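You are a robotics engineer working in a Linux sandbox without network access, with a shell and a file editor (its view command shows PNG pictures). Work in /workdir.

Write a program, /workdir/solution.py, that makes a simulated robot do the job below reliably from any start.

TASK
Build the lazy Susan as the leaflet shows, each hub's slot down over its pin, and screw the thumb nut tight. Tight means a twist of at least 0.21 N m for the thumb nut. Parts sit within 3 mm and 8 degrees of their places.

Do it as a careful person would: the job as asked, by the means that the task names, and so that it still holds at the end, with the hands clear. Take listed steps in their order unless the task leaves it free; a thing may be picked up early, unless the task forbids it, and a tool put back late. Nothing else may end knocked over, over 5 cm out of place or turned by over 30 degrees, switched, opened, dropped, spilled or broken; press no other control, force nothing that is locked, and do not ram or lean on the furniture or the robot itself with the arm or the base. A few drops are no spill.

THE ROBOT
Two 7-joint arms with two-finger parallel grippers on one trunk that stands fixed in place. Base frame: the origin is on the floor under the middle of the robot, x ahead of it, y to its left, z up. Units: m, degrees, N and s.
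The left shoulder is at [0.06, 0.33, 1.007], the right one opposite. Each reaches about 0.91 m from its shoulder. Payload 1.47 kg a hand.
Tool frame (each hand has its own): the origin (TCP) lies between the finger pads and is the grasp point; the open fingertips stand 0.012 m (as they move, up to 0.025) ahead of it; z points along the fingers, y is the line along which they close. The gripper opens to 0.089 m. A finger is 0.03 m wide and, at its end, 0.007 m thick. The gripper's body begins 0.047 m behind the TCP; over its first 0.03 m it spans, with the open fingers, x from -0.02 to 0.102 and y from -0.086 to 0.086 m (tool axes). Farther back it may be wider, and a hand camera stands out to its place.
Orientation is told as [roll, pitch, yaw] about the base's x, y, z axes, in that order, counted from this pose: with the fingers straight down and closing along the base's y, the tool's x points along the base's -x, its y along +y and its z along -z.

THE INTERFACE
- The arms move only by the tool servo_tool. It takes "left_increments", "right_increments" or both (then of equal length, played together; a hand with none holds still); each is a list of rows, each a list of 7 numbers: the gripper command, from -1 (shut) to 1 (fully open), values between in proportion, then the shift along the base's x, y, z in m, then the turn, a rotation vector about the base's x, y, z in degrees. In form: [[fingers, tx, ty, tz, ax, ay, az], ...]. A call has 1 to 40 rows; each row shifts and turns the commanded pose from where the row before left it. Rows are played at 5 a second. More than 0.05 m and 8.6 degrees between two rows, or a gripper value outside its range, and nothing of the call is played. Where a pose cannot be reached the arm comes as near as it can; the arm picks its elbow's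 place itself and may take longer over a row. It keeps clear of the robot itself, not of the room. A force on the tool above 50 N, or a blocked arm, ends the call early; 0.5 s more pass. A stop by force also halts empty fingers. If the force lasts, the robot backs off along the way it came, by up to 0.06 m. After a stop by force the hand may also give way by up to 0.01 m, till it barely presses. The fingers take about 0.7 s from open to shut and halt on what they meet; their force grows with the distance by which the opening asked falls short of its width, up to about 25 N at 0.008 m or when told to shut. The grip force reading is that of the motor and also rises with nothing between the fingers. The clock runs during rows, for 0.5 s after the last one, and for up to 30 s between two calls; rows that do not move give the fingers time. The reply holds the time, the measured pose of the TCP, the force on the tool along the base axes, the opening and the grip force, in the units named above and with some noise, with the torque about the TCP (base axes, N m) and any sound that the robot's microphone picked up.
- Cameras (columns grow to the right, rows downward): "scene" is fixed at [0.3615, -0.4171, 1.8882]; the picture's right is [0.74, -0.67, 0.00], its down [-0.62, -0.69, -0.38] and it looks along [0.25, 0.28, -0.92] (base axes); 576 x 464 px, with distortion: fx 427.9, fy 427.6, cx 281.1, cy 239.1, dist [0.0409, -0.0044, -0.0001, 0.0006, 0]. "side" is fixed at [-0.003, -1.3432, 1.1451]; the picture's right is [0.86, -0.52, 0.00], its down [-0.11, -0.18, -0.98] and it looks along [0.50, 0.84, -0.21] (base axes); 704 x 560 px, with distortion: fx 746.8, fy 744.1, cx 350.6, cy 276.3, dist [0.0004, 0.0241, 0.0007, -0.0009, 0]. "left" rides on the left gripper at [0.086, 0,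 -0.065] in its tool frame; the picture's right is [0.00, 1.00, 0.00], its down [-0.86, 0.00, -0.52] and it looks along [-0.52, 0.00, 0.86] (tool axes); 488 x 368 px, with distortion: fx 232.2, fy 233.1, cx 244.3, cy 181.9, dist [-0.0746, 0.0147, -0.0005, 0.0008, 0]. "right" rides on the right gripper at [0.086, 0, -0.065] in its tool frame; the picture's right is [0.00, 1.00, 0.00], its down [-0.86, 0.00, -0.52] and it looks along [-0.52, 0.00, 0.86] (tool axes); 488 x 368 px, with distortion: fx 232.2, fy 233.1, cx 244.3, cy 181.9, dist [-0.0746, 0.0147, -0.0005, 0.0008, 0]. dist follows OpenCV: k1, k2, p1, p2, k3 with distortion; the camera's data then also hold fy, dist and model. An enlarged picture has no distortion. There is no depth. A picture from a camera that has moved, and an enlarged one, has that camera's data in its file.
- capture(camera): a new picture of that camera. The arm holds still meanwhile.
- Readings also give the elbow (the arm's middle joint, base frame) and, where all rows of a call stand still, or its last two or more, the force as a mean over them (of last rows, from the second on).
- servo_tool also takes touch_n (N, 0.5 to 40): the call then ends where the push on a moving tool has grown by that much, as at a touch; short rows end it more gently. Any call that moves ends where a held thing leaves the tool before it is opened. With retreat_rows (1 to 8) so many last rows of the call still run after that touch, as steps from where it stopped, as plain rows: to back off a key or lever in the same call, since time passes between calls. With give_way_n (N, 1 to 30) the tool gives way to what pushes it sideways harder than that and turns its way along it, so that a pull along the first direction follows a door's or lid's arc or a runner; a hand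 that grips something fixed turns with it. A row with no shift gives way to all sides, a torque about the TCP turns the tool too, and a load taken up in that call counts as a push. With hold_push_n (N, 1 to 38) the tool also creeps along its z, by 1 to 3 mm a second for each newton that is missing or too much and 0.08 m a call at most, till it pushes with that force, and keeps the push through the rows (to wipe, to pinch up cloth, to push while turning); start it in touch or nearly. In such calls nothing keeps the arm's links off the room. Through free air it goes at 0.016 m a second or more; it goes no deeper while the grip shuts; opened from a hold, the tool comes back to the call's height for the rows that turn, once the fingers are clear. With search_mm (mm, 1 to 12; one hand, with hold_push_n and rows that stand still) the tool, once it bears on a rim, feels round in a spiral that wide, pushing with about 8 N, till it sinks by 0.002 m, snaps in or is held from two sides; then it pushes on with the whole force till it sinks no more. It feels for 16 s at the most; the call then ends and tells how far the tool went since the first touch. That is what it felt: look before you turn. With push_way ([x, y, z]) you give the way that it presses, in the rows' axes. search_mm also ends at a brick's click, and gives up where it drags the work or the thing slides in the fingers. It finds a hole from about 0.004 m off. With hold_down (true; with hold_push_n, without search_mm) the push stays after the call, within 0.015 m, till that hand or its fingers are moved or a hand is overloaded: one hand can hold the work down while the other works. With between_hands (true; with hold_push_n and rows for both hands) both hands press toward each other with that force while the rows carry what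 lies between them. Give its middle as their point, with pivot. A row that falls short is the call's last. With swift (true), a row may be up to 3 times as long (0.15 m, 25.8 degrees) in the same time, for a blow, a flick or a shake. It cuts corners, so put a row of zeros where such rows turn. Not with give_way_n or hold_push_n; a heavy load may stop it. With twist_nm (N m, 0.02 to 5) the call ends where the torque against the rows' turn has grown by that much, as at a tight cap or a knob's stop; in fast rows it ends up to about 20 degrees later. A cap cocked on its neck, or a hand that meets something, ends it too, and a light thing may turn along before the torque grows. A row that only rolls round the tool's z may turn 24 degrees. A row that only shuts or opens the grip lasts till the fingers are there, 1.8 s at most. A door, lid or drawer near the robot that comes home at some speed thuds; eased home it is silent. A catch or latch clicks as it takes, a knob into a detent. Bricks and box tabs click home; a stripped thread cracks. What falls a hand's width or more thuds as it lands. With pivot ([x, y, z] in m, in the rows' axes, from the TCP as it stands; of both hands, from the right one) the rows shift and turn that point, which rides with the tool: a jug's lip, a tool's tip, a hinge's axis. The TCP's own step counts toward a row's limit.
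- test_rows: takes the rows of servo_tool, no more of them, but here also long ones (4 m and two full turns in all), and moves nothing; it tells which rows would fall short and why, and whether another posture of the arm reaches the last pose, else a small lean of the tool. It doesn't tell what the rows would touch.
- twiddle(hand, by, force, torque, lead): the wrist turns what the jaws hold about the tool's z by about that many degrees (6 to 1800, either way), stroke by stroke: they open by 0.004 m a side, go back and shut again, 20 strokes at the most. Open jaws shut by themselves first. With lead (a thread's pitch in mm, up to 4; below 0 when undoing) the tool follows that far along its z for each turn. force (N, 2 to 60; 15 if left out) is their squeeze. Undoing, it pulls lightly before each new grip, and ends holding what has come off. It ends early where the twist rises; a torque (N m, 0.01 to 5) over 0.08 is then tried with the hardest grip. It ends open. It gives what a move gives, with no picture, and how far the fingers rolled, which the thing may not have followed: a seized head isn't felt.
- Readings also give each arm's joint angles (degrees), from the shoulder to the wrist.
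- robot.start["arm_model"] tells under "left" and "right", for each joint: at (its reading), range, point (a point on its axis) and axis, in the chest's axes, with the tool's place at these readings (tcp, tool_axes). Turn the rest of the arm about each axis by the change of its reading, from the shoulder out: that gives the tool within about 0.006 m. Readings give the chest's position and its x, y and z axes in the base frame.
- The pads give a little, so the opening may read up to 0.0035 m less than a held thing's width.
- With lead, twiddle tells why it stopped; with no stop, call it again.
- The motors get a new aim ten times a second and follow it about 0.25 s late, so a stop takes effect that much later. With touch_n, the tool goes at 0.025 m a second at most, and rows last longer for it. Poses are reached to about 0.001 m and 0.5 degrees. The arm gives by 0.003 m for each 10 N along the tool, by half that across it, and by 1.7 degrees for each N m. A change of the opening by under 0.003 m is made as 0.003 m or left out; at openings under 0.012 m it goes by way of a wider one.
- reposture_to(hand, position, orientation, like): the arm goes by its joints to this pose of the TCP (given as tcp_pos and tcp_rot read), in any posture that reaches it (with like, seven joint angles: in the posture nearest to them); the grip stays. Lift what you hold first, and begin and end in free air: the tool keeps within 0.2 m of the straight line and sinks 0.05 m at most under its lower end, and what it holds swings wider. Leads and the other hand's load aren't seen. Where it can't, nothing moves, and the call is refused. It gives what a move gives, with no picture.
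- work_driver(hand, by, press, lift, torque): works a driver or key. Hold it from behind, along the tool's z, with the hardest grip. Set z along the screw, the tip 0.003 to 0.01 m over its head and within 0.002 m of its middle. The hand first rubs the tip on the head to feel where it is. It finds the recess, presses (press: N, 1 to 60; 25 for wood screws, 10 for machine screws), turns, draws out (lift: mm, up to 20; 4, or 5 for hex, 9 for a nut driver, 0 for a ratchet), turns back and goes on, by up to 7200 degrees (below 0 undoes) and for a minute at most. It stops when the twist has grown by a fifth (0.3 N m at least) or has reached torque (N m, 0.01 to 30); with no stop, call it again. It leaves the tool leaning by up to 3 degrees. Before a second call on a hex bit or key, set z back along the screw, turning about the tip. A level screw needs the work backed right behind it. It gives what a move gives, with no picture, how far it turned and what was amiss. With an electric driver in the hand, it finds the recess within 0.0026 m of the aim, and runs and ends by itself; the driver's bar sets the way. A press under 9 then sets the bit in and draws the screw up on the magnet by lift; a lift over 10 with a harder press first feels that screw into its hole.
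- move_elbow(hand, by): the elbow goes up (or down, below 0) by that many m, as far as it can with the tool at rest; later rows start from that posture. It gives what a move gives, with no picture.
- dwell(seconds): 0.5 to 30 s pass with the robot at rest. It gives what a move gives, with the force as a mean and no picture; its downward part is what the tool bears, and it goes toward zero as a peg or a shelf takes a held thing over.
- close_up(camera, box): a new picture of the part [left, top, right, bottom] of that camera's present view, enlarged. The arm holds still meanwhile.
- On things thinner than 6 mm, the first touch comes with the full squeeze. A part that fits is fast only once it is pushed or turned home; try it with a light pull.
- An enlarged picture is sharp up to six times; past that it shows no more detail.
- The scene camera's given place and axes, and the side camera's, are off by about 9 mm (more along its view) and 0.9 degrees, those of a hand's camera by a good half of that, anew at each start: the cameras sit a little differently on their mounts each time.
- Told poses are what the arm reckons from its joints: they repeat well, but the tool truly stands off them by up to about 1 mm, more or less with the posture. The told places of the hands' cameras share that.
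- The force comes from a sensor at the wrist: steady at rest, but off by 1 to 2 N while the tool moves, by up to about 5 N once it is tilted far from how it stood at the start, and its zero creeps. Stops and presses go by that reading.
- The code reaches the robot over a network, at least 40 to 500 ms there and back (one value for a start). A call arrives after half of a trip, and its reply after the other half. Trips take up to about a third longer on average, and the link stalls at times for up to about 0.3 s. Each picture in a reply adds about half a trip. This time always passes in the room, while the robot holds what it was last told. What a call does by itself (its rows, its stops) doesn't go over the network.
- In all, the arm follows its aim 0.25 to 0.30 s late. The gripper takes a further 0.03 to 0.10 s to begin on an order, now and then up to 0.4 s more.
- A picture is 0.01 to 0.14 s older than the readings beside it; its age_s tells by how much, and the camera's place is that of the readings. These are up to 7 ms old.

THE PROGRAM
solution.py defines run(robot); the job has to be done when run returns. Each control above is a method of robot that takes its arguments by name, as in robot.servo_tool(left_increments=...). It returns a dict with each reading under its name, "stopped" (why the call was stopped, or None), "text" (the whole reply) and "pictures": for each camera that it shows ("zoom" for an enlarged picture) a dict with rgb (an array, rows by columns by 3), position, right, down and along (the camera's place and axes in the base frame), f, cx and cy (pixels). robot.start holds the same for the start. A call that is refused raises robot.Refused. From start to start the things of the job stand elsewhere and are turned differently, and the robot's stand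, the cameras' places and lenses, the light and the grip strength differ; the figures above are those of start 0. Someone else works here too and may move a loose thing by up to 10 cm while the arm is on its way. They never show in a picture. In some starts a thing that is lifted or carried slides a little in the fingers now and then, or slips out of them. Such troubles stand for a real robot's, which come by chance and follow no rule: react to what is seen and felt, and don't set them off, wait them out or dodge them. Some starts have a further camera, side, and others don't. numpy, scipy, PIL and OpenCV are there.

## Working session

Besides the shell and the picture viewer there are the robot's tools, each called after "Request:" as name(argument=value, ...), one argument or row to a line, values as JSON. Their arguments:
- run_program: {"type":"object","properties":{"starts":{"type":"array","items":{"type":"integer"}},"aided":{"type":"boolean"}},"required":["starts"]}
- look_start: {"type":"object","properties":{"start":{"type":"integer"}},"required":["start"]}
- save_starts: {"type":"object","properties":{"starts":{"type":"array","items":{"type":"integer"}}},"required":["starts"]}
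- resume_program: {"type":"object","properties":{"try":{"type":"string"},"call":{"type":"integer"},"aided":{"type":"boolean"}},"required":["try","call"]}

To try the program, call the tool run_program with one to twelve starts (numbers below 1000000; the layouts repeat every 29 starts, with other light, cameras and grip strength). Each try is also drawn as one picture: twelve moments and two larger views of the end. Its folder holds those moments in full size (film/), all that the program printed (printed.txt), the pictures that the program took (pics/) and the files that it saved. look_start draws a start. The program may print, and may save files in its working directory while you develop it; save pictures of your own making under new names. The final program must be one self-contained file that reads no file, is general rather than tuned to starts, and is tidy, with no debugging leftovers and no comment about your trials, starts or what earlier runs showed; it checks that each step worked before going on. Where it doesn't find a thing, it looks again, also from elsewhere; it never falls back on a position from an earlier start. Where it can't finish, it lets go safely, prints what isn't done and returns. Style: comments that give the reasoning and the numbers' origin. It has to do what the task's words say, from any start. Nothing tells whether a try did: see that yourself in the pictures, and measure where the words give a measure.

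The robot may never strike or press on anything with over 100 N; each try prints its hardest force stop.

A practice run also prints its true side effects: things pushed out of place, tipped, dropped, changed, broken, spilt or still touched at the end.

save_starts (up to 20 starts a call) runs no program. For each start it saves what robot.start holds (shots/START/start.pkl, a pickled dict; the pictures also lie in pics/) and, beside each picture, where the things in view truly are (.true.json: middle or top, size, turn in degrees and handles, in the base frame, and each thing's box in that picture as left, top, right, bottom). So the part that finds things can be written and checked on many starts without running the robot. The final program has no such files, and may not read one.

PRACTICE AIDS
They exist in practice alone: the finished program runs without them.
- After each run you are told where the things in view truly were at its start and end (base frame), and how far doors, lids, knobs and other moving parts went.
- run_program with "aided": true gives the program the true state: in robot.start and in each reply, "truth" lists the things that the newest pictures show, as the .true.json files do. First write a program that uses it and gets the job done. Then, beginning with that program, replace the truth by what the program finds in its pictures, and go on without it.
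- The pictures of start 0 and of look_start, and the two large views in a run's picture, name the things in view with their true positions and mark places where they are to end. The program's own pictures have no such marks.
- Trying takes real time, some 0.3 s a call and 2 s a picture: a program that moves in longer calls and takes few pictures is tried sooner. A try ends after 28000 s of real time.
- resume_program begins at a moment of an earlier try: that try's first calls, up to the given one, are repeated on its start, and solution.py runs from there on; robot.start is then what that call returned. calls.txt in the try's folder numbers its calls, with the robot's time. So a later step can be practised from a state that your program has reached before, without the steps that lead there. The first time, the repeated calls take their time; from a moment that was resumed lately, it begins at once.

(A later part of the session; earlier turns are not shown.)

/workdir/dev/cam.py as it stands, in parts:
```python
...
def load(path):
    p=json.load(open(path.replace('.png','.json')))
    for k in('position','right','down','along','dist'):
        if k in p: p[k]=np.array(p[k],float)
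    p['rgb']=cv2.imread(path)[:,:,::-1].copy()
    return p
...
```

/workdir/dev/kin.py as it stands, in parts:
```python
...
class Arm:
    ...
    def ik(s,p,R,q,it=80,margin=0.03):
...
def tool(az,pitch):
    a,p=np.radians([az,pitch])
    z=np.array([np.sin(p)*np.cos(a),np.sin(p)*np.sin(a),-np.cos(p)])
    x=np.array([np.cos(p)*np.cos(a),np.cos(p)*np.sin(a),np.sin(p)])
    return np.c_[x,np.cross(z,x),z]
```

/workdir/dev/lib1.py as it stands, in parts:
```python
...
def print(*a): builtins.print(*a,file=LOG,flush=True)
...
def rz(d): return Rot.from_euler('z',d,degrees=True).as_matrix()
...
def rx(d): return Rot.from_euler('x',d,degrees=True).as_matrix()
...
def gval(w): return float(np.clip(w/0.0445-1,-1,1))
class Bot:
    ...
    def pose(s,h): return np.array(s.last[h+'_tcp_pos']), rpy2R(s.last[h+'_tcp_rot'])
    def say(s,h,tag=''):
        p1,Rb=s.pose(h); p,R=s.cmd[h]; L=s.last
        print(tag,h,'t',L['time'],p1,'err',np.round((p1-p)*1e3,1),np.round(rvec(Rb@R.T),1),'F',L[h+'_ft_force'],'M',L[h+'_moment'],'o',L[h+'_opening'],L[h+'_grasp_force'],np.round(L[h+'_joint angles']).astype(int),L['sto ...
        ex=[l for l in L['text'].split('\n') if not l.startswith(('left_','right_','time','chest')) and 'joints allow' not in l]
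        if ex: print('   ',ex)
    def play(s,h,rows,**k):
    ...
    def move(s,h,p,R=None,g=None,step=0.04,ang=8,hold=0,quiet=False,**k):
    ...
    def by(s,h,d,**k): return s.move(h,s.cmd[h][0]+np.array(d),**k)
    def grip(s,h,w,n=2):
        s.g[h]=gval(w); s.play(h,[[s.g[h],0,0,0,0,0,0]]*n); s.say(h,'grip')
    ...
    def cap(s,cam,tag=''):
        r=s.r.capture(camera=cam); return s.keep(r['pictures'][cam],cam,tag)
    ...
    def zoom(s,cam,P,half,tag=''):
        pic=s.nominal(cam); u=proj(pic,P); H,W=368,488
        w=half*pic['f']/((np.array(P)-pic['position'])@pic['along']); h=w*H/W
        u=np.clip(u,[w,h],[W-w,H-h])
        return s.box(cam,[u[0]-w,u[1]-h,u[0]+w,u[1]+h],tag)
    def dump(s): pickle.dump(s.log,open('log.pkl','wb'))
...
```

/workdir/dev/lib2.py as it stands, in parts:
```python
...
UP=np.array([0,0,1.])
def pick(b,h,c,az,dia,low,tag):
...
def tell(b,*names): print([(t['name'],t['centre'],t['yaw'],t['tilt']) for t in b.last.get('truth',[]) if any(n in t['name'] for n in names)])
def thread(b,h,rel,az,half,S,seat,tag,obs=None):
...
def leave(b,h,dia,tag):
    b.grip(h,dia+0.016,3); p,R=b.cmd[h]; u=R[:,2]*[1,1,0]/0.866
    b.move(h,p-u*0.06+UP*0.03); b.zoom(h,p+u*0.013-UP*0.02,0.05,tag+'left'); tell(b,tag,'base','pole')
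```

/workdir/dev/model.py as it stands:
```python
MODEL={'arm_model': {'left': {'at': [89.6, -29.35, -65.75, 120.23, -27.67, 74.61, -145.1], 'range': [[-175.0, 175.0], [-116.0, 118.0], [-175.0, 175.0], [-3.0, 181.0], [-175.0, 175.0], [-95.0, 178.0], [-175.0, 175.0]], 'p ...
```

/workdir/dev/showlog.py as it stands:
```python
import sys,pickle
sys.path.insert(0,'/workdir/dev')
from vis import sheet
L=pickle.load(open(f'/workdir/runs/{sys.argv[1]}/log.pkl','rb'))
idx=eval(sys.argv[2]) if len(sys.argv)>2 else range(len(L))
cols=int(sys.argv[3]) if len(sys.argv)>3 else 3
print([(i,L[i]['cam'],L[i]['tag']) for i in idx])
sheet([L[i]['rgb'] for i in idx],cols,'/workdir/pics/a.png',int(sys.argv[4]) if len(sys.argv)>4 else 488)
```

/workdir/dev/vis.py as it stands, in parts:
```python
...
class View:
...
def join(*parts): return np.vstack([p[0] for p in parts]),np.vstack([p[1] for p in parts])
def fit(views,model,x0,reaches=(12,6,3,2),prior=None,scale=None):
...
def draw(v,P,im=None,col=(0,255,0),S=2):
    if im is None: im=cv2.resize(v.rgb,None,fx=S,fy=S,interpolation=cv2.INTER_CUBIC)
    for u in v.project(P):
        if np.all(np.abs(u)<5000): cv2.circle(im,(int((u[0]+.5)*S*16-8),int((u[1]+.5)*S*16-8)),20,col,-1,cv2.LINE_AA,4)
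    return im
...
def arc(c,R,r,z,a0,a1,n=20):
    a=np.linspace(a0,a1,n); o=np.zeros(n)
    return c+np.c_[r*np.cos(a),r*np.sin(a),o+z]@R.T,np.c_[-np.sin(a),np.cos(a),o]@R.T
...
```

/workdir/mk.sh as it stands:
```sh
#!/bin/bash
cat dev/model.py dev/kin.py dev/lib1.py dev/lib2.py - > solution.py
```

Request:
resume_program(
  try="012_start7",
  call=82,
  aided=true,
)

```text
start 7: the program ran to its end; ended at 166 s after 30 calls; force stops 0; side effects: none; picture: runs/016_start7/film.png
truly, at the start (base frame, m): carousel base middle [0.737, -0.105, 0.761], turned -92.0 degrees; carousel pole middle [0.558, -0.1, 0.759], turned 5.0 degrees; shelf pin middle [0.703, 0.054, 0.757], turned -76.0 degrees; shelf hub middle [0.569, 0.124, 0.751], turned -102.0 degrees; bearing ring middle [0.56, 0.191, 0.744], turned -76.0 degrees; carousel shelf middle [0.755, 0.225, 0.755], turned -90.0 degrees; shelf collar middle [0.582, 0.265, 0.747], turned -96.0 degrees; shelf pin middle [0.674, -0.264, 0.757], turned -82.0 degrees; shelf hub middle [0.57, -0.314, 0.751], turned -103.0 degrees; bearing ring middle [0.595, -0.383, 0.744], turned -70.0 degrees; carousel shelf middle [0.784, -0.453, 0.755], turned -81.0 degrees; shelf collar middle [0.542, -0.489, 0.747], turned -88.0 degrees; pivot plate middle [0.574, 0.392, 0.746], turned -112.0 degrees; thumb nut middle [0.581, -0.59, 0.747], turned -67.0 degrees; pole rest middle [0.559, -0.099, 0.749], turned -85.0 degrees; pin rest middle [0.674, -0.263, 0.748], turned -82.0 degrees
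truly, at the end (base frame, m): carousel base middle [0.737, -0.105, 0.761], turned -92.0 degrees; carousel pole middle [0.737, -0.105, 0.892], turned 88.0 degrees; shelf pin middle [0.703, 0.054, 0.757], turned -76.0 degrees; shelf hub middle [0.569, 0.124, 0.751], turned -102.0 degrees; bearing ring middle [0.56, 0.191, 0.744], turned -76.0 degrees; carousel shelf middle [0.755, 0.225, 0.755], turned -90.0 degrees; shelf pin middle [0.733, -0.104, 0.802], turned -95.0 degrees; shelf hub middle [0.57, -0.314, 0.751], turned -103.0 degrees; bearing ring middle [0.595, -0.383, 0.744], turned -70.0 degrees; carousel shelf middle [0.784, -0.453, 0.755], turned -81.0 degrees; shelf collar middle [0.542, -0.489, 0.747], turned -88.0 degrees; pivot plate middle [0.574, 0.392, 0.746], turned -112.0 degrees; thumb nut middle [0.581, -0.59, 0.747], turned -67.0 degrees; pin rest middle [0.703, 0.054, 0.748], turned -76.0 degrees; pole rest middle [0.558, -0.099, 0.749], turned -85.0 degrees; pin rest middle [0.674, -0.264, 0.748], turned -82.0 degrees
```

```bash
cd /workdir; r=$(ls runs|tail -1); cut -c1-150 runs/$r/log.txt | sed "s/('shelf pin', \[0.703, 0.054, 0.757\], -76.0, 90), //"; tail -1 runs/$r/calls.txt; python3 dev/showlog.py $r "range(len(L))" 4 400
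```

```text
 right t 127.4 [ 0.6554 -0.1022  0.8111] err [ 0.1 -0.3 -0.2] [ 0.   0.1 -0.3] F [-0.2, 0.0, -0.2] M [0.02, -0.05, 0.01] o 0.0199 0.1 [ 14  62  27 108
grip right t 129.0 [ 0.6552 -0.1022  0.8108] err [-0.1 -0.3 -0.5] [-0.  -0.  -0.2] F [0.1, -0.1, -0.1] M [0.01, -0.05, 0.02] o 0.0 23.1 [ 14  63  27 1
 right t 130.8 [ 0.6664 -0.1027  0.8105] err [ 0.1 -0.4  0.2] [-0.  -0.  -0.2] F [0.0, -0.2, -0.2] M [0.01, -0.07, 0.01] o 0.0 22.9 [ 13  64  28 106  
0 [ 0.6675 -0.1026  0.8116] [-0.1, -0.1, -0.3] [0.0, -0.08, 0.0]
[('shelf pin', [0.715, -0.104, 0.8], -91.0, 95)]
1 [ 0.6685 -0.1026  0.812 ] [-0.2, 0.1, -0.2] [-0.01, -0.07, -0.02]
2 [ 0.6694 -0.1025  0.813 ] [-0.2, -0.2, -0.2] [0.0, -0.07, 0.03]
3 [ 0.6702 -0.1026  0.8131] [-1.1, -0.1, 0.0] [0.0, -0.07, 0.03]
[('shelf pin', [0.717, -0.104, 0.801], -91.0, 94)]
4 [ 0.6712 -0.1026  0.8142] [-0.1, -0.2, -0.3] [0.0, -0.09, 0.02]
5 [ 0.6722 -0.1025  0.8151] [-0.3, -0.2, -0.2] [0.0, -0.07, 0.01]
6 [ 0.673  -0.1025  0.8152] [-1.0, 0.0, 0.3] [0.0, -0.07, 0.01]
[('shelf pin', [0.719, -0.104, 0.801], -92.0, 94)]
7 [ 0.6741 -0.1024  0.8152] [-2.6, -0.2, 1.3] [-0.01, -0.07, -0.01]
8 [ 0.6742 -0.1024  0.8149] [-2.5, 0.0, 1.1] [0.0, -0.06, 0.0]
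9 [ 0.6757 -0.1023  0.8152] [-1.3, 0.0, 0.6] [0.0, -0.11, 0.01]
[('shelf pin', [0.722, -0.104, 0.801], -93.0, 93)]
10 [ 0.6759 -0.1018  0.8146] [-2.6, 0.1, 1.8] [0.0, -0.08, 0.01]
11 [ 0.6767 -0.1025  0.8146] [-3.6, 0.4, 1.6] [0.01, -0.07, 0.01]
12 [ 0.6783 -0.1024  0.8149] [-1.8, -0.2, 0.7] [0.0, -0.06, 0.05]
[('shelf pin', [0.724, -0.104, 0.801], -93.0, 93)]
13 [ 0.6802 -0.1025  0.8147] [-0.8, -0.3, 0.5] [0.01, -0.06, 0.04]
14 [ 0.6812 -0.1025  0.8148] [-0.3, -0.1, 0.0] [0.0, -0.06, 0.02]
15 [ 0.6819 -0.1026  0.8147] [-0.3, -0.4, 0.2] [0.01, -0.05, 0.06]
[('shelf pin', [0.729, -0.104, 0.802], -94.0, 93)]
16 [ 0.6831 -0.1025  0.8149] [-0.2, -0.4, -0.2] [0.01, -0.08, 0.06]
17 [ 0.6843 -0.1024  0.8146] [-0.2, -0.3, -0.3] [0.0, -0.08, 0.03]
18 [ 0.6853 -0.1026  0.8146] [-0.2, -0.2, -0.1] [0.0, -0.06, 0.02]
[('shelf pin', [0.732, -0.104, 0.802], -95.0, 90)]
19 [ 0.6863 -0.1027  0.8146] [-0.2, -0.2, -0.3] [0.0, -0.09, 0.04]
112 165.5 s servo_tool
[(0, 'left', 'obs'), (1, 'left', 'obs'), (2, 'left', 'obs'), (3, 'left', 'obs'), (4, 'left', 'obs'), (5, 'left', 'obs'), (6, 'left', 'obs')]
```

```bash
cd /workdir/dev; cat > shelf1.py <<'E'
from vis import *
L=pickle.load(open('/workdir/runs/013_start7/log.pkl','rb')); M=pickle.load(open('M7.pkl','rb'))
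v=View(L[2],M['right'][:6]); c=np.array([0.784,-0.453,0.74])
e=v.pos-c; a=np.arctan2(e[1],e[0]); I=np.eye(3)
def model(x,v):
    c=np.r_[x[:2],0]
    return join(arc(c,I,x[2],x[3],0,6.28,80),arc(c,I,x[4],0.74,a-1,a+1,30),arc(c,I,x[5],0.77,a+1.5,a+4.7,20))
x,q=fit([v],model,[0.784,-0.453,0.128,0.765,0.128,0.016],reaches=(5,4,3,2),prior=lambda x:(x[:2]-c[:2])/0.0002); print(x,q)
im=draw(v,model(x,v)[0],S=5); cv2.imwrite('/workdir/pics/a.png',im[:700,1200:,::-1])
E
python3 shelf1.py
```

```text
[ 0.784  -0.453   0.128   0.766   0.1229  0.0104] [[0.8154 0.2182]]
```

View /workdir/pics/a.png

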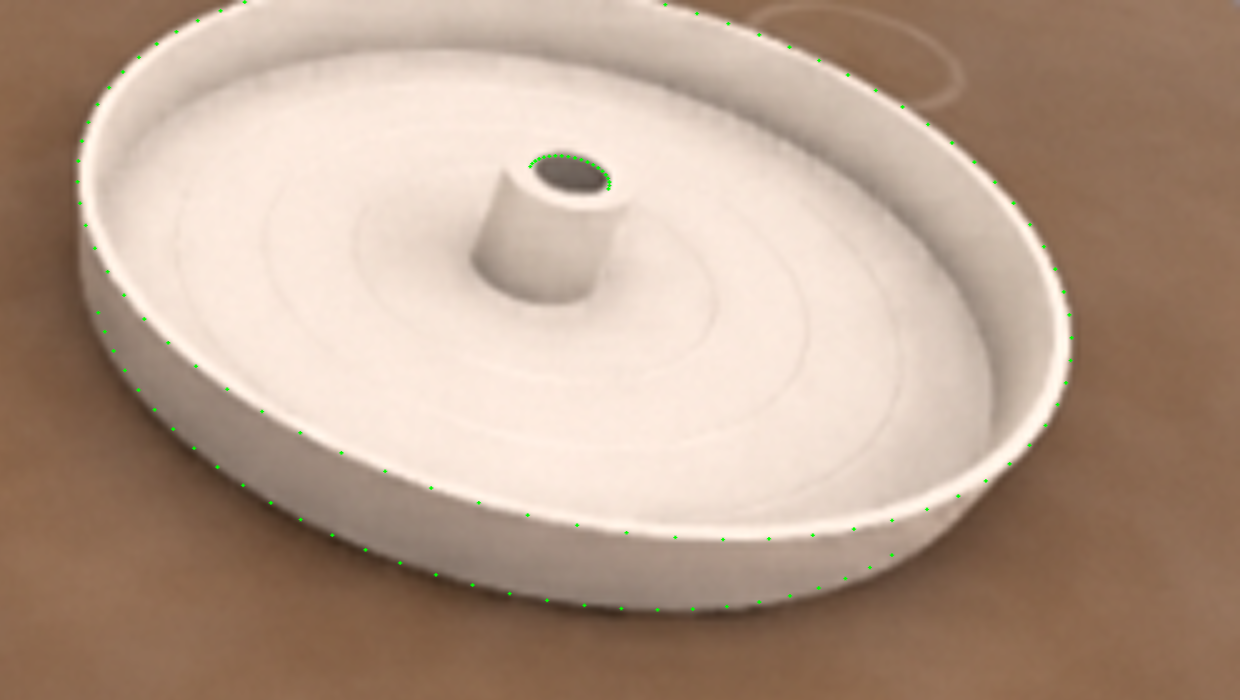

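```bash
cd /workdir; sed -i 's/print(tag,h,.t.,L\[.time.\],p1,.err.,np.round((p1-p)\*1e3,1),np.round(rvec(Rb@R.T),1),.F.,L\[h+._ft_force.\],.M.,L\[h+._moment.\],.o.,L\[h+._opening.\],L\[h+._grasp_force.\],np.round(L\[h+._joint angles.\]).astype(int),L\[.stopped.\] or ..)/print(tag,h[0],p1,np.round(np.linalg.norm(p1-p)*1e3,1),L[h+"_ft_force"],L[h+"_moment"][2],L[h+"_opening"],np.round(L[h+"_joint angles"]).astype(int)[[0,1,3,5]],(L["stopped"] or "")[:70])/; s/        if ex: print/        if ex and not L["stopped"]: print/' dev/lib1.py; grep -n "print(tag" dev/lib1.py | cut -c1-80
./mk.sh <<'E'
def run(robot):
    b=Bot(robot); h='right'
    S=np.array([0.7374,-0.1050]); b.cmd[h]=(b.pose(h)[0],tool(-2,60))
    b.move('left',[0.60,0.10,0.90],tool(-50,62))
    b.by(h,[-0.05,-0.1,0.03])
    b.move('left',[0.60,0.10,1.0],tool(-40,64))
    for tag,c,az,az2,dia,low,half,seat in (('hub',[0.570,-0.314,0.751],2,13,0.044,0.745,0.011,0.795),('ring',[0.595,-0.383,0.744],0,15,0.042,0.7418,0.004,0.817),
            ('shelf',[0.784,-0.453,0.755],-8,15,0.034,0.751,0.015,0.825),('collar',[0.542,-0.489,0.747],-15,15,0.032,0.743,0.007,0.855)):
        print(tag)
        b.move(h,[c[0]-0.08,c[1],max(0.9,b.cmd[h][0][2])],tool(az,60),quiet=True)
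        rel=pick(b,h,c,az,dia,low,tag)
        thread(b,h,rel,az2,half,S,seat,tag)
        leave(b,h,dia,tag)
        b.by(h,[-0.05,0,0.04],quiet=True)
    b.dump()
E
```

```text
30:        print(tag,h[0],p1,np.round(np.linalg.norm(p1-p)*1e3,1),L[h+"_ft_force
```

Request:
resume_program(
  try="015_start7",
  call=102,
  aided=true,
)

```text
start 7: the program ran to its end; ended at 302 s after 107 calls; force stops 0; side effects: none; picture: runs/017_start7/film.png
truly, at the start (base frame, m): carousel base middle [0.737, -0.105, 0.761], turned -92.0 degrees; carousel pole middle [0.558, -0.1, 0.759], turned 5.0 degrees; shelf pin middle [0.703, 0.054, 0.757], turned -76.0 degrees; shelf hub middle [0.569, 0.124, 0.751], turned -102.0 degrees; bearing ring middle [0.56, 0.191, 0.744], turned -76.0 degrees; carousel shelf middle [0.755, 0.225, 0.755], turned -90.0 degrees; shelf collar middle [0.582, 0.265, 0.747], turned -96.0 degrees; shelf pin middle [0.674, -0.264, 0.757], turned -82.0 degrees; shelf hub middle [0.57, -0.314, 0.751], turned -103.0 degrees; bearing ring middle [0.595, -0.383, 0.744], turned -70.0 degrees; carousel shelf middle [0.784, -0.453, 0.755], turned -81.0 degrees; shelf collar middle [0.542, -0.489, 0.747], turned -88.0 degrees; pivot plate middle [0.574, 0.392, 0.746], turned -112.0 degrees; thumb nut middle [0.581, -0.59, 0.747], turned -67.0 degrees; pole rest middle [0.559, -0.099, 0.749], turned -85.0 degrees; pin rest middle [0.674, -0.263, 0.748], turned -82.0 degrees
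truly, at the end (base frame, m): carousel base middle [0.737, -0.105, 0.761], turned -92.0 degrees; carousel pole middle [0.737, -0.105, 0.892], turned 88.0 degrees; shelf pin middle [0.703, 0.054, 0.757], turned -76.0 degrees; shelf hub middle [0.569, 0.124, 0.751], turned -102.0 degrees; bearing ring middle [0.56, 0.191, 0.744], turned -76.0 degrees; carousel shelf middle [0.755, 0.225, 0.755], turned -90.0 degrees; shelf collar middle [0.582, 0.265, 0.747], turned -96.0 degrees; shelf pin middle [0.738, -0.105, 0.801], turned -92.0 degrees; shelf hub middle [0.738, -0.105, 0.807], turned -92.0 degrees; bearing ring middle [0.737, -0.104, 0.822], turned -55.0 degrees; carousel shelf middle [0.738, -0.105, 0.841], turned -58.0 degrees; shelf collar middle [0.737, -0.104, 0.863], turned -58.0 degrees; pivot plate middle [0.574, 0.392, 0.746], turned -112.0 degrees; thumb nut middle [0.581, -0.59, 0.747], turned -67.0 degrees; pole rest middle [0.558, -0.099, 0.749], turned -85.0 degrees; pin rest middle [0.674, -0.264, 0.748], turned -82.0 degrees
```

```bash
cd /workdir; r=$(ls runs|tail -1); cut -c1-150 runs/$r/log.txt | sed -n '/^ring/,$p' ; tail -1 runs/$r/calls.txt; python3 dev/showlog.py $r "[i for i in range(8,len(L)) if i%8 not in(0,)]" 7 230
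```

```text
ring
 r [ 0.5136 -0.383   0.8268] 0.2 [0.0, -0.3, 0.0] 0.05 0.0596 [-150  -42  158  -77] 
 r [ 0.5837 -0.3834  0.8015] 0.4 [-0.4, -0.3, -0.1] 0.04 0.0596 [-154  -49  144  -70] 
 r [ 0.5835 -0.3834  0.7722] 0.6 [-0.1, -0.3, -0.1] 0.03 0.0596 [-155  -55  141  -73] 
 r [ 0.5831 -0.3829  0.7666] 0.4 [-0.7, -0.1, -0.2] 0.02 0.0596 [-155  -56  140  -74] 
grip r [ 0.5831 -0.3828  0.7669] 0.6 [-0.3, 0.0, -0.1] 0.02 0.0409 [-155  -56  140  -74] 
 r [ 0.5833 -0.3828  0.8066] 0.3 [-0.3, -0.3, -0.4] 0.05 0.0409 [-153  -48  144  -70] 
 r [ 0.5526 -0.3831  1.0749] 1.1 [0.0, -0.4, -0.1] 0.06 0.0409 [-164   25  153  -10] 
 r [ 0.7263 -0.1079  1.0758] 0.5 [-0.1, -0.9, 0.0] 0.1 0.0409 [-126  -20  104   -2] 
 r [ 0.7263 -0.108   1.0605] 0.4 [-0.6, -0.4, -0.4] 0.05 0.0409 [-131  -21  104   -4] 
 r [ 0.7262 -0.1082  1.0365] 0.5 [-0.4, -0.2, -0.1] 0.03 0.0409 [-141  -22  101   -8] 
 r [ 0.7261 -0.1075  1.0225] 0.4 [-0.6, -0.1, -0.2] 0.01 0.0409 [-133  -25   97   -4] 
 r [ 0.7264 -0.1079  0.858 ] 1.1 [-0.5, -0.3, -0.3] 0.03 0.0409 [-117  -50   98   17] 
 r [ 0.7265 -0.1077  0.8452] 0.0 [-0.7, -0.5, 0.5] 0.04 0.0409 [-116  -52   98   18] stopped in row 10 (right hand): the force on the tool changed by 
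 r [ 0.7265 -0.1076  0.8452] 0.1 [-0.7, -0.4, 0.4] 0.03 0.0409 [-116  -52   98   18] 
bottom [ 0.738  -0.1048  0.8183]
grip r [ 0.7265 -0.1076  0.8452] 0.1 [-0.4, -0.3, -0.2] 0.03 0.058 [-116  -52   98   18] 
 r [ 0.668  -0.1237  0.875 ] 0.8 [-0.4, -0.3, -0.2] 0.03 0.058 [-105  -42  113   20] 
[('carousel base', [0.737, -0.105, 0.761], -92.0, 0), ('carousel pole', [0.737, -0.105, 0.892], 88.0, 0), ('bearing ring', [0.56, 0.191, 0.744], -76.0
shelf
 r [ 0.702  -0.4421  0.8359] 0.9 [0.0, -0.4, -0.3] 0.06 0.0501 [-135  -50  114   32] 
 r [ 0.772  -0.4508  0.8112] 0.5 [-0.4, -0.4, -0.1] 0.08 0.0501 [-145  -61   95   27] 
 r [ 0.7722 -0.4514  0.7824] 0.3 [-0.3, -0.2, 0.1] 0.04 0.0501 [-146  -65   94   29] 
 r [ 0.7716 -0.4515  0.776 ] 0.5 [-0.4, -0.3, 0.0] 0.05 0.0501 [-146  -66   94   29] 
grip r [ 0.7716 -0.4515  0.7762] 0.4 [-0.6, -0.2, 0.2] 0.1 0.0328 [-146  -66   94   29] 
 r [ 0.7716 -0.451   0.8155] 0.9 [-0.3, -0.5, -2.9] 0.07 0.0328 [-145  -60   95   27] 
 r [ 0.7414 -0.4508  1.0833] 1.6 [0.1, -0.2, -3.0] 0.05 0.0328 [-136  -24  103   12] 
 r [ 0.7257 -0.1079  1.0849] 0.6 [-0.2, 0.0, -2.7] 0.0 0.0328 [-110  -26  102    6] 
 r [ 0.7256 -0.1086  1.0695] 0.4 [-0.4, -0.3, -2.5] 0.03 0.0328 [-113  -26  102    4] 
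 r [ 0.7254 -0.1084  1.0451] 0.8 [-0.3, -0.4, -2.7] 0.04 0.0328 [-118  -27  100    2] 
 r [ 0.7249 -0.1083  1.0096] 0.6 [-0.2, -0.4, -2.7] 0.05 0.0328 [-118  -31   98    4] 
 r [ 0.7256 -0.1084  0.8756] 0.6 [-0.4, -0.2, -2.7] 0.02 0.0328 [-113  -51   99   18] 
 r [ 0.726  -0.1087  0.8626] 0.0 [-0.8, -0.5, 0.1] 0.07 0.0328 [-113  -53   99   19] stopped in row 10 (right hand): the force on the tool changed by 
 r [ 0.726  -0.1087  0.8627] 0.1 [-0.9, -0.5, -0.1] 0.06 0.0328 [-113  -53   99   19] 
bottom [ 0.738  -0.1053  0.8265]
grip r [ 0.726  -0.1087  0.8626] 0.0 [-0.4, -0.5, 0.2] 0.07 0.0496 [-113  -53   99   19] 
 r [ 0.6673 -0.1242  0.8925] 0.7 [-0.4, -0.6, -0.6] 0.06 0.0496 [-101  -43  114   20] 
[('carousel base', [0.737, -0.105, 0.761], -92.0, 0), ('carousel pole', [0.737, -0.105, 0.892], 88.0, 0), ('shelf pin', [0.703, 0.054, 0.757], -76.0, 
collar
 r [ 0.4623 -0.4673  0.8283] 0.5 [-0.1, -0.4, -0.2] 0.07 0.0496 [-101  -21  160   41] 
 r [ 0.5297 -0.4863  0.8027] 0.9 [-0.2, -0.4, -0.3] 0.06 0.0496 [-128  -33  146   44] 
 r [ 0.5293 -0.4859  0.7734] 1.2 [-0.2, -0.5, -0.2] 0.07 0.0496 [-133  -39  146   48] 
 r [ 0.5297 -0.4863  0.7678] 0.8 [-0.2, -0.5, -0.3] 0.09 0.0496 [-133  -40  145   49] 
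grip r [ 0.5297 -0.4861  0.7679] 0.7 [-0.1, -0.4, -0.3] 0.07 0.0308 [-133  -40  145   49] 
 r [ 0.5296 -0.4859  0.8079] 0.7 [0.0, -0.4, -0.4] 0.06 0.0308 [-128  -32  146   43] 
 r [ 0.4991 -0.4855  1.0758] 1.3 [-0.1, -0.6, -0.3] 0.08 0.0308 [-47 -34 148  12] 
 r [ 0.7252 -0.1082  1.076 ] 0.6 [-0.3, -0.5, -0.2] 0.07 0.0308 [-16  38  86 -39] 
 r [ 0.7251 -0.1082  1.0611] 0.5 [-0.3, -0.4, -0.3] 0.06 0.0308 [-16  37  89 -37] 
 r [ 0.725  -0.108   1.0371] 0.8 [-0.3, -0.3, -0.4] 0.05 0.0308 [-16  38  94 -36] 
 r [ 0.7252 -0.1085  1.0165] 1.1 [-0.4, -0.3, -0.4] 0.04 0.0308 [-17  39  98 -36] 
 r [ 0.7245 -0.1086  0.8965] 1.6 [-0.2, -0.2, -0.3] 0.04 0.0308 [-18  56 106 -47] 
 r [ 0.7249 -0.1082  0.8847] 0.0 [0.0, -0.3, 0.8] 0.01 0.0308 [-18  58 106 -47] stopped in row 10 (right hand): the force on the tool changed by as mu
 r [ 0.725  -0.1082  0.8848] 0.1 [-0.3, -0.5, 0.0] 0.02 0.0308 [-18  58 106 -47] 
bottom [ 0.7371 -0.1046  0.8569]
grip r [ 0.725  -0.1082  0.8848] 0.1 [-0.2, -0.1, -0.1] 0.02 0.0479 [-18  58 106 -47] 
 r [ 0.6667 -0.1237  0.9147] 0.2 [-0.1, -0.2, -0.1] 0.03 0.0479 [-27  50 122 -52] 
[('carousel base', [0.737, -0.105, 0.761], -92.0, 0), ('carousel pole', [0.737, -0.105, 0.892], 88.0, 0), ('shelf collar', [0.737, -0.104, 0.863], -58
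209 302.4 s servo_tool
[(9, 'right', 'ringfar'), (10, 'right', 'ringover'), (11, 'right', 'ringheld'), (12, 'right', 'ringhover'), (13, 'right', 'ringhover2'), (14, 'right', 'ringseat'), (15, 'right', 'ringleft'), (17, 'right', 'shelffar'), (18, 'right', 'shelfover'), (19, 'right', 'shelfheld'), (20, 'right', 'shelfhover'), (21, 'right', 'shelfhover2'), (22, 'right', 'shelfseat'), (23, 'right', 'shelfleft'), (25, 'right', 'collarfar'), (26, 'right', 'collarover'), (27, 'right', 'collarheld'), (28, 'right', 'collarhover'), (29, 'right', 'collarhover2'), (30, 'right', 'collarseat'), (31, 'right', 'collarleft')]
```

View /workdir/pics/a.png

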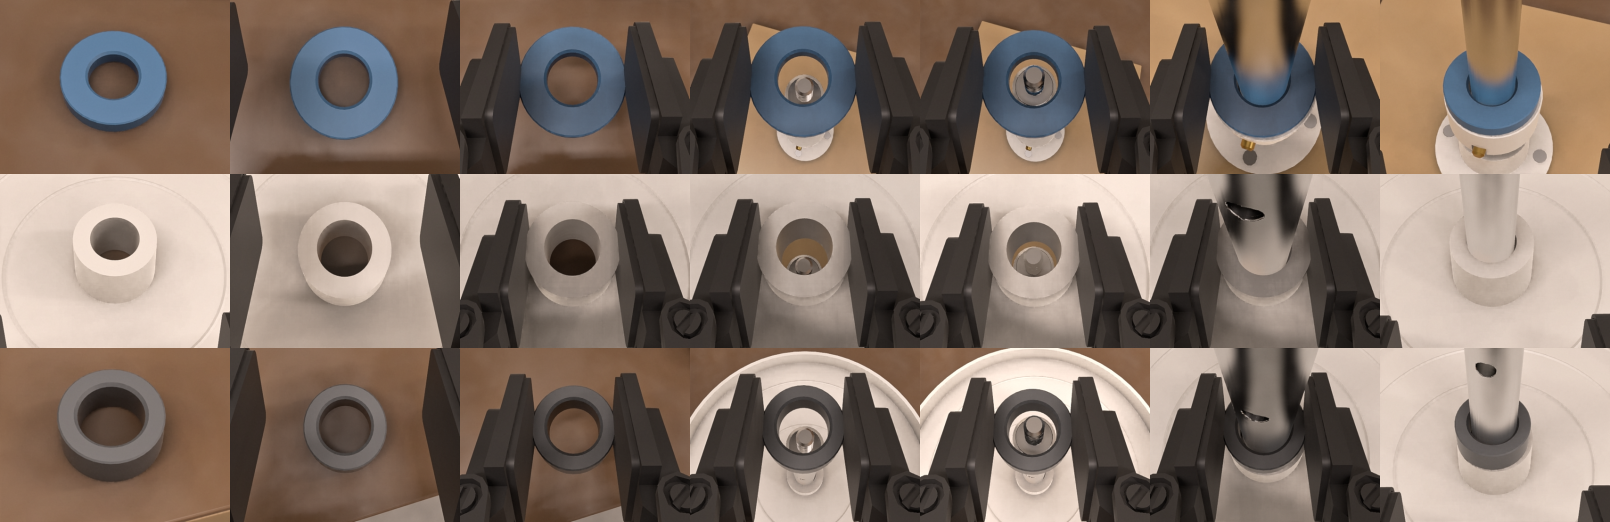

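```bash
cd /workdir/dev; cat > truth.py <<'E'
import json,glob,numpy as np
def truth(n):
    out={}
    for f in sorted(glob.glob(f'/workdir/shots/{n}/pics/*.true.json')):
        t=json.load(open(f)); t=t if isinstance(t,list) else t['things']
        for x in t: out[(x['name'],round(x['centre'][1],2))]=x
    T={}
    for (name,y),x in out.items():
        side='L' if y>-0.1 else 'R'
        key={'carousel base':'base','carousel pole':'pole','pole rest':'polerest','pivot plate':'plate','thumb nut':'nut'}.get(name) or name.replace('shelf ','').replace('carousel ','').replace('bearing ','').replace(' ','')+side
        T[key]=x
    return T
E
python3 - <<'E'
from truth import *
exec(open('model.py').read()); exec(open('kin.py').read())
A={h:Arm(MODEL,h) for h in('left','right')}
def wd(h,p,R):
    sh=np.array([0.06,0.33 if h=='left' else -0.33,1.007]); w=p-0.247*R[:,2]
    # best over the 0.076 offset direction
    d=w-sh; z=R[:,2]; par=d@z; perp=np.linalg.norm(d-par*z)
    return np.hypot(par,abs(perp-0.076)),np.hypot(par,perp+0.076)
def ok(h,p,R):
    best=9
    for s in([0,40,0,100,0,-40,0],[-20 if h=='left' else 20,60,0,60,0,-50,0]):
        q,e=A[h].ik(p,R,np.radians(s)); 
        if e<1e-3: return '%3d'%np.degrees(q[3])
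    return ' --'
for n in range(29):
    T=truth(n); B=np.array(T['base']['centre']); by=T['base']['yaw']+90; row=[n,B[:2],by]
    u=np.array([np.cos(np.radians(by)),np.sin(np.radians(by)),0])
    s='%2d base %.3f %.3f %3d'%(n,B[0],B[1],by)
    for k in('pinL','pinR'):
        if k not in T: s+=' | missing'; continue
        c=np.array(T[k]['centre']); az=T[k]['yaw']+90; R=tool(az,60); p=c-R@[-0.015,0,0.0246]
        s+=' | %s %.3f %.3f az%3d d%.3f L%s R%s'%(k,c[0],c[1],az,np.linalg.norm((c-B)[:2]),ok('left',p,R),ok('right',p,R))
    s+=' | ins'
    for z in(0.802,0.9175):
        R=tool(by,60); p=np.r_[B[:2],z+0.02]-u*0.039; s+=' L%s R%s'%(ok('left',p,R),ok('right',p,R))
    c=np.array(T['shelfR']['centre']); az=np.degrees(np.arctan2(c[1]+.33,c[0]-.06)); R=tool(az,60)
    s+=' | shR '+ok('right',c-R@[-0.015,0,0.0246],R)
    print(s)
E
```

```text
 0 base 0.764 -0.101 -12 | pinL 0.670 0.067 az  2 d0.193 L106 R 74 | pinR 0.689 -0.271 az  3 d0.186 L -- R126 | ins L 72 R 80 L 80 R 74 | shR  99
 1 base 0.754 -0.104  -5 | pinL 0.669 0.049 az 13 d0.175 L 85 R 97 | pinR 0.692 -0.261 az 11 d0.169 L -- R125 | ins L -- R 98 L -- R 94 | shR  83
 2 base 0.800 -0.095   8 | pinL 0.738 0.080 az  0 d0.186 L 95 R -- | pinR 0.725 -0.256 az  9 d0.178 L -- R118 | ins L -- R 98 L -- R102 | shR  95
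 3 base 0.786 -0.094   7 | pinL 0.728 0.069 az-12 d0.173 L105 R -- | pinR 0.647 -0.309 az -3 d0.256 L -- R135 | ins L -- R101 L -- R104 | shR  76
 4 base 0.740 -0.125   0 | pinL 0.756 0.053 az -2 d0.179 L 87 R -- | pinR 0.673 -0.306 az-12 d0.193 L -- R127 | ins L -- R111 L -- R112 | shR  76
 5 base 0.734 -0.117  -2 | pinL 0.703 0.038 az-22 d0.158 L109 R -- | pinR 0.750 -0.291 az -3 d0.175 L -- R112 | ins L -- R109 L -- R109 | shR  84
 6 base 0.735 -0.097  -9 | pinL 0.643 0.061 az  5 d0.183 L107 R 89 | pinR 0.730 -0.274 az 30 d0.177 L -- R105 | ins L 64 R 95 L 54 R 90 | shR  95
 7 base 0.737 -0.105  -2 | pinL 0.703 0.054 az 14 d0.163 L 74 R 90 | pinR 0.674 -0.264 az  8 d0.171 L -- R129 | ins L -- R106 L -- R105 | shR 102
 8 base 0.736 -0.095  -4 | pinL 0.677 0.075 az  9 d0.180 L 97 R 83 | pinR 0.669 -0.266 az  5 d0.184 L -- R130 | ins L 43 R102 L 27 R 99 | shR  98
 9 base 0.749 -0.108   1 | pinL 0.641 0.059 az -5 d0.199 L116 R 70 | pinR 0.728 -0.257 az 10 d0.150 L -- R117 | ins L -- R107 L -- R108 | shR  89
10 base 0.737 -0.098  -2 | pinL 0.668 0.062 az -1 d0.174 L108 R 69 | pinR 0.646 -0.302 az 36 d0.223 L -- R118 | ins L -- R105 L -- R104 | shR  85
11 base 0.802 -0.084   6 | pinL 0.736 0.078 az 29 d0.175 L -- R 86 | pinR 0.666 -0.284 az-19 d0.242 L -- R122 | ins L -- R 95 L -- R 98 | shR  81
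12 base 0.720 -0.075   0 | pinL 0.711 0.067 az -4 d0.142 L103 R -- | pinR 0.635 -0.232 az 12 d0.179 L -- R136 | ins L 54 R107 L 48 R106 | shR  77
13 base 0.736 -0.083  -4 | pinL 0.644 0.066 az -3 d0.175 L115 R 71 | pinR 0.684 -0.258 az  4 d0.183 L -- R127 | ins L 54 R100 L 45 R 96 | shR 101
14 base 0.753 -0.083  -2 | pinL 0.658 0.071 az  3 d0.181 L108 R 78 | pinR 0.647 -0.247 az-20 d0.195 L -- R122 | ins L -- R 98 L -- R 95 | shR  91
15 base 0.765 -0.097  -9 | pinL 0.637 0.060 az  4 d0.203 L109 R 89 | pinR 0.652 -0.255 az  1 d0.194 L -- R133 | ins L 38 R 86 L 80 R 78 | shR  84
16 base 0.724 -0.109   2 | pinL 0.697 0.040 az  0 d0.151 L 97 R 71 | pinR 0.638 -0.278 az 10 d0.190 L -- R136 | ins L -- R113 L -- R115 | shR  85
17 base 0.774 -0.105  -7 | pinL 0.659 0.058 az -8 d0.199 L115 R 55 | pinR 0.654 -0.276 az  7 d0.209 L -- R133 | ins L -- R 90 L 76 R 80 | shR  93
18 base 0.782 -0.096   9 | pinL 0.716 0.077 az -9 d0.185 L107 R -- | pinR 0.641 -0.312 az  9 d0.258 L -- R135 | ins L -- R103 L -- R107 | shR  84
19 base 0.789 -0.094   2 | pinL 0.627 0.079 az 31 d0.237 L 72 R110 | pinR 0.673 -0.262 az 12 d0.204 L -- R129 | ins L -- R 96 L -- R 98 | shR  81
20 base 0.772 -0.109  -4 | pinL 0.674 0.071 az 23 d0.205 L 70 R 99 | pinR 0.672 -0.269 az  5 d0.189 L -- R130 | ins L -- R 96 L -- R 90 | shR 106
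21 base 0.802 -0.106   2 | pinL 0.638 0.067 az-22 d0.238 L125 R -- | pinR 0.758 -0.281 az 17 d0.180 L -- R108 | ins L -- R 95 L -- R 97 | shR 107
22 base 0.753 -0.102  -4 | pinL 0.644 0.071 az 11 d0.204 L101 R 94 | pinR 0.627 -0.300 az-11 d0.235 L -- R136 | ins L -- R 99 L -- R 96 | shR  77
23 base 0.728 -0.105   5 | pinL 0.739 0.071 az -3 d0.176 L 96 R -- | pinR 0.693 -0.268 az  4 d0.167 L -- R125 | ins L -- R114 L -- R116 | shR 111
24 base 0.766 -0.099 -14 | pinL 0.663 0.069 az-11 d0.197 L117 R -- | pinR 0.645 -0.295 az 23 d0.230 L -- R130 | ins L 71 R 73 L 80 R 68 | shR  94
25 base 0.729 -0.099  -1 | pinL 0.734 0.068 az-14 d0.167 L104 R -- | pinR 0.638 -0.251 az -2 d0.177 L -- R134 | ins L -- R108 L -- R108 | shR  87
26 base 0.741 -0.100   0 | pinL 0.621 0.046 az-10 d0.189 L121 R 71 | pinR 0.595 -0.256 az-13 d0.214 L -- R138 | ins L -- R107 L -- R107 | shR  90
27 base 0.776 -0.109   7 | pinL 0.709 0.059 az  7 d0.181 L 88 R 76 | pinR 0.636 -0.262 az  3 d0.207 L -- R136 | ins L -- R105 L -- R108 | shR 108
28 base 0.787 -0.090   8 | pinL 0.590 0.077 az-10 d0.258 L131 R 65 | pinR 0.646 -0.278 az -3 d0.235 L -- R134 | ins L -- R101 L -- R104 | shR  83
```

```bash
cd /workdir; ./mk.sh <<'E'
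def run(robot):
    b=Bot(robot); h='left'
    S=np.array([0.7374,-0.1050]); b.cmd['right']=(b.pose('right')[0],tool(15,60)); b.cmd[h]=(b.pose(h)[0],tool(-40,64))
    H=np.r_[S,0.9175]; u=rz(-2)[:,0]
    b.move('right',H-u*0.09+UP*0.02,tool(-2,60)); b.zoom('right',H,0.04,'hole')
    b.move('right',[0.66,-0.19,0.925],tool(45,62)); b.zoom('right',H,0.04,'hole'); b.cap('right')
    pin=np.array([0.703,0.054,0.7565]); R=tool(14,60); w=rz(14)[:,0]
    p=pin-0.003*w-[0,0,0.005]-R@[-0.015,0,0.0246]
    b.move(h,p-0.08*w+UP*0.1,R,g=gval(0.02)); b.move(h,p-0.06*w+UP*0.025); b.cap(h,'pinfar'); b.zoom(h,pin,0.045,'pinfar')
    b.move(h,p+[0,0,0.014],step=0.005,touch_n=2); b.zoom(h,pin,0.04,'pre'); b.move(h,p,step=0.002,touch_n=2)
    b.cap('right','clear'); b.cap('side'); b.cap('scene')
    b.grip(h,0,3)
    b.by(h,[0,0,0.014],step=0.005,hold=2); b.by(h,-0.08*w+UP*0.02); b.by(h,UP*0.12)
    rel=R.T@(pin-p)
    R2=rz(-2)@rx(-50)@tool(0,60)
    b.move(h,H-u*0.07-R2@rel,R2)
    b.move(h,H-u*(0.0095+0.025+0.005)-R2@rel,R2,step=0.01,hold=2)
    b.zoom(h,H-u*0.015,0.04,'own'); b.zoom('right',H-u*0.02,0.04,'obs'); b.cap('side'); tell(b,'shelf pin','pole')
    b.dump()
E
```

```text
(no output)
```

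Request:
resume_program(
  try="017_start7",
  call=209,
  aided=true,
)

```text
start 7: the program ran to its end; ended at 329 s after 24 calls; force stops 0; side effects: none; picture: runs/018_start7/film.png
truly, at the start (base frame, m): carousel base middle [0.737, -0.105, 0.761], turned -92.0 degrees; carousel pole middle [0.558, -0.1, 0.759], turned 5.0 degrees; shelf pin middle [0.703, 0.054, 0.757], turned -76.0 degrees; shelf hub middle [0.569, 0.124, 0.751], turned -102.0 degrees; bearing ring middle [0.56, 0.191, 0.744], turned -76.0 degrees; carousel shelf middle [0.755, 0.225, 0.755], turned -90.0 degrees; shelf collar middle [0.582, 0.265, 0.747], turned -96.0 degrees; shelf pin middle [0.674, -0.264, 0.757], turned -82.0 degrees; shelf hub middle [0.57, -0.314, 0.751], turned -103.0 degrees; bearing ring middle [0.595, -0.383, 0.744], turned -70.0 degrees; carousel shelf middle [0.784, -0.453, 0.755], turned -81.0 degrees; shelf collar middle [0.542, -0.489, 0.747], turned -88.0 degrees; pivot plate middle [0.574, 0.392, 0.746], turned -112.0 degrees; thumb nut middle [0.581, -0.59, 0.747], turned -67.0 degrees; pole rest middle [0.559, -0.099, 0.749], turned -85.0 degrees; pin rest middle [0.674, -0.263, 0.748], turned -82.0 degrees
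truly, at the end (base frame, m): carousel base middle [0.737, -0.105, 0.761], turned -92.0 degrees; carousel pole middle [0.737, -0.105, 0.892], turned 88.0 degrees; shelf pin middle [0.703, 0.054, 0.757], turned -76.0 degrees; shelf hub middle [0.569, 0.124, 0.751], turned -102.0 degrees; bearing ring middle [0.56, 0.191, 0.744], turned -76.0 degrees; carousel shelf middle [0.755, 0.225, 0.755], turned -90.0 degrees; shelf collar middle [0.582, 0.265, 0.747], turned -96.0 degrees; carousel shelf middle [0.737, -0.106, 0.841], turned -60.0 degrees; shelf collar middle [0.737, -0.106, 0.863], turned -59.0 degrees; pivot plate middle [0.574, 0.392, 0.746], turned -112.0 degrees; thumb nut middle [0.581, -0.59, 0.747], turned -67.0 degrees; pin rest middle [0.674, -0.264, 0.748], turned -82.0 degrees; pole rest middle [0.558, -0.099, 0.749], turned -85.0 degrees; pin rest middle [0.703, 0.054, 0.748], turned -76.0 degrees; carousel leaflet middle [1.017, 0.173, 0.873], turned -85.0 degrees
```

```bash
cd /workdir; r=$(ls runs|tail -1); cut -c1-250 runs/$r/log.txt ; tail -1 runs/$r/calls.txt; python3 dev/showlog.py $r "range(len(L))" 4 400
```

```text
 r [ 0.6473 -0.1017  0.9385] 1.0 [-0.1, 0.0, -0.3] 0.0 0.0479 [ -9  49 110 -68] 
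 r [ 0.6603 -0.1902  0.9254] 0.5 [-0.2, -0.1, -0.4] -0.01 0.0479 [-62  54 130 -11] 
 l [0.6095 0.0307 0.8772] 0.6 [-0.5, -0.2, 0.0] 0.0 0.0196 [ 47  46  94 -55] 
 l [0.629  0.0351 0.8026] 1.0 [0.1, -0.4, 0.2] 0.03 0.0196 [ 46  58  89 -53] 
 l [0.6872 0.0497 0.7917] 1.1 [-1.4, 1.3, 0.3] -0.09 0.0196 [ 42  64  76 -48] 
 l [0.6874 0.0499 0.789 ] 0.0 [-0.8, 0.9, 0.3] -0.06 0.0196 [ 42  65  76 -48] stopped in row 4 (left hand): the force on the tool changed by as much
grip l [0.6873 0.05   0.7888] 0.2 [-0.6, 0.4, 0.0] -0.02 0.0 [ 42  65  76 -48] 
 l [0.6867 0.0501 0.8026] 0.8 [-0.4, 0.2, -0.1] -0.02 0.0 [ 42  63  77 -48] 
 l [0.6093 0.0303 0.823 ] 0.5 [0.0, -0.1, -0.1] -0.01 0.0 [ 48  53  94 -54] 
 l [0.6088 0.0296 0.9422] 1.6 [-0.4, -0.4, -0.2] 0.03 0.0 [ 45  40  91 -56] 
 l [ 0.6503 -0.0869  0.9303] 1.0 [-0.6, -0.5, -0.1] 0.08 0.0 [ 28  43 106 -46] 
 l [ 0.6809 -0.0881  0.93  ] 1.1 [-0.5, -0.3, -0.1] 0.06 0.0 [ 27  46  99 -42] 
[('carousel pole', [0.737, -0.105, 0.892], 88.0, 0), ('shelf pin', [0.703, 0.054, 0.757], -76.0, 90), ('pole rest', [0.558, -0.099, 0.749], -85.0, 0)]
233 329.0 s capture
[(0, 'right', 'hole'), (1, 'right', 'hole'), (2, 'right', ''), (3, 'left', 'pinfar'), (4, 'left', 'pinfar'), (5, 'left', 'pre'), (6, 'right', 'clear'), (7, 'side', ''), (8, 'scene', ''), (9, 'left', 'own'), (10, 'right', 'obs'), (11, 'side', '')]
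```

View /workdir/pics/a.png

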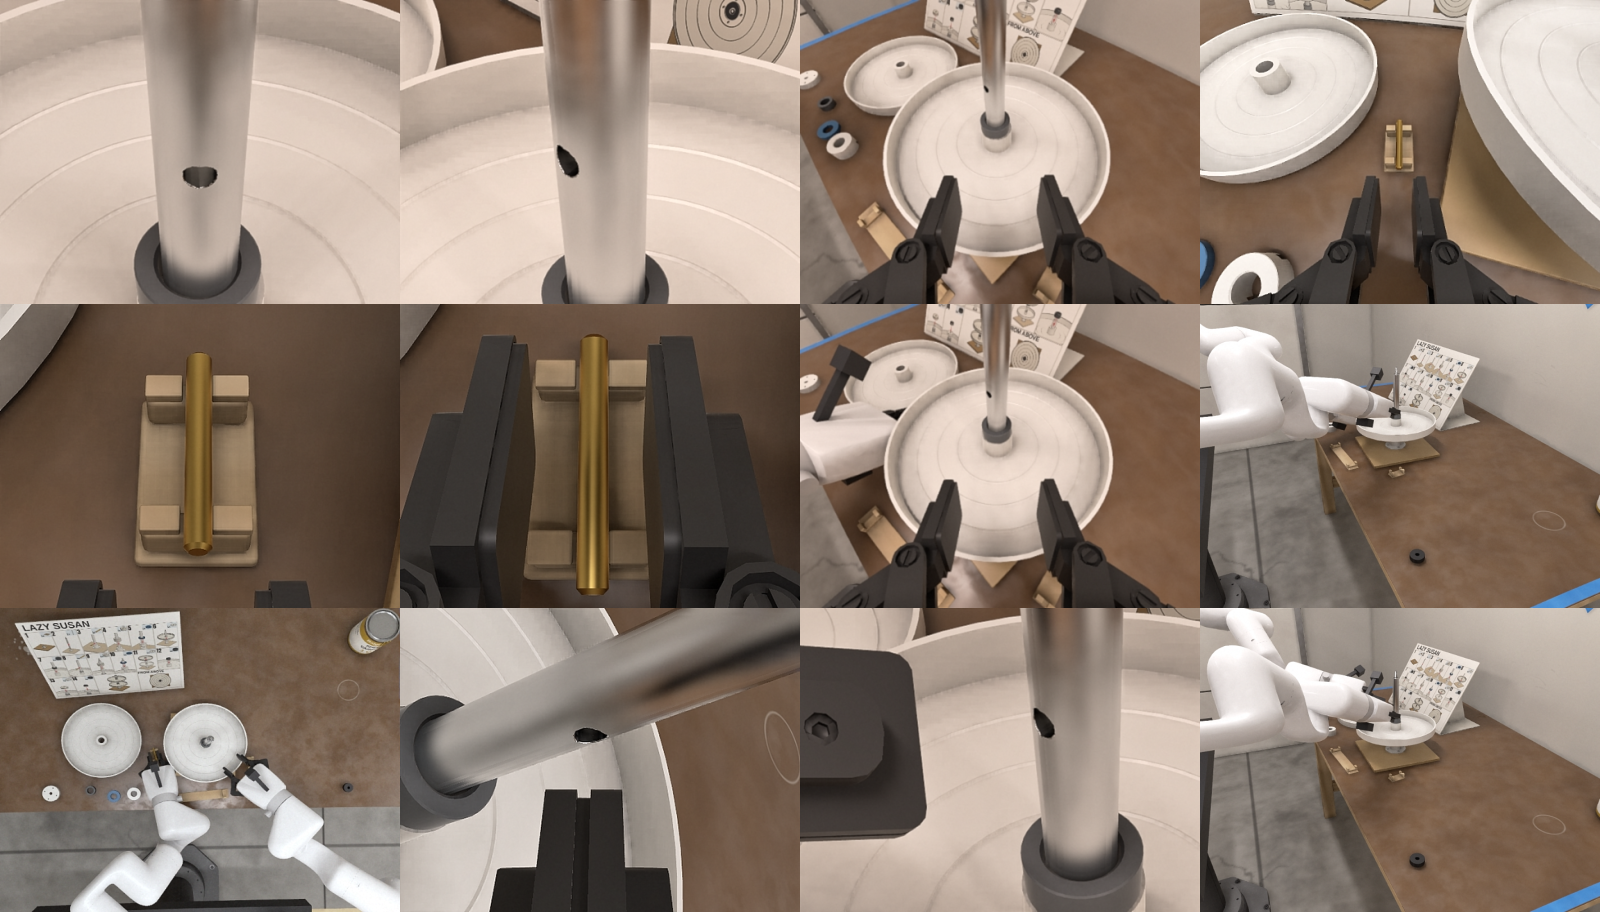

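```bash
cd /workdir; ./mk.sh <<'E'
def run(robot):
    b=Bot(robot); h='left'
    S=np.array([0.7374,-0.1050]); b.cmd['right']=(b.pose('right')[0],tool(15,60)); b.cmd[h]=(b.pose(h)[0],tool(-40,64))
    H=np.r_[S,0.9175]; u=rz(-2)[:,0]
    b.move('right',[0.66,-0.19,0.925],tool(45,62)); b.zoom('right',H,0.04,'hole')
    pin=np.array([0.703,0.054,0.7565]); Q=rz(14)@rx(-18); R=Q@tool(0,60); w=Q[:,0]; n=Q[:,2]
    p=pin-0.003*w-0.005*n-R@[-0.015,0,0.0246]
    b.move(h,p-0.08*w+UP*0.1,R,g=gval(0.016)); b.move(h,p-0.06*w+n*0.025)
    b.move(h,p+n*0.014,step=0.005,touch_n=2); b.zoom(h,pin,0.04,'pre'); b.move(h,p,step=0.002,touch_n=2)
    b.grip(h,0,3)
    b.by(h,[0,0,0.012],step=0.005,hold=2); b.zoom(h,pin+UP*0.012,0.04,'held'); b.by(h,-0.08*w+UP*0.02); b.by(h,UP*0.12)
    rel=R.T@(pin-p)
    R2=rz(-2)@rx(-50)@tool(0,60)
    b.move(h,H-u*0.07-R2@rel,R2)
    b.move(h,H-u*(0.0095+0.025+0.005)-R2@rel,R2,step=0.01,hold=2)
    b.zoom(h,H-u*0.015,0.04,'own'); b.zoom('right',H-u*0.02,0.04,'obs'); tell(b,'shelf pin','pole')
    b.dump()
E
```

```text
(no output)
```

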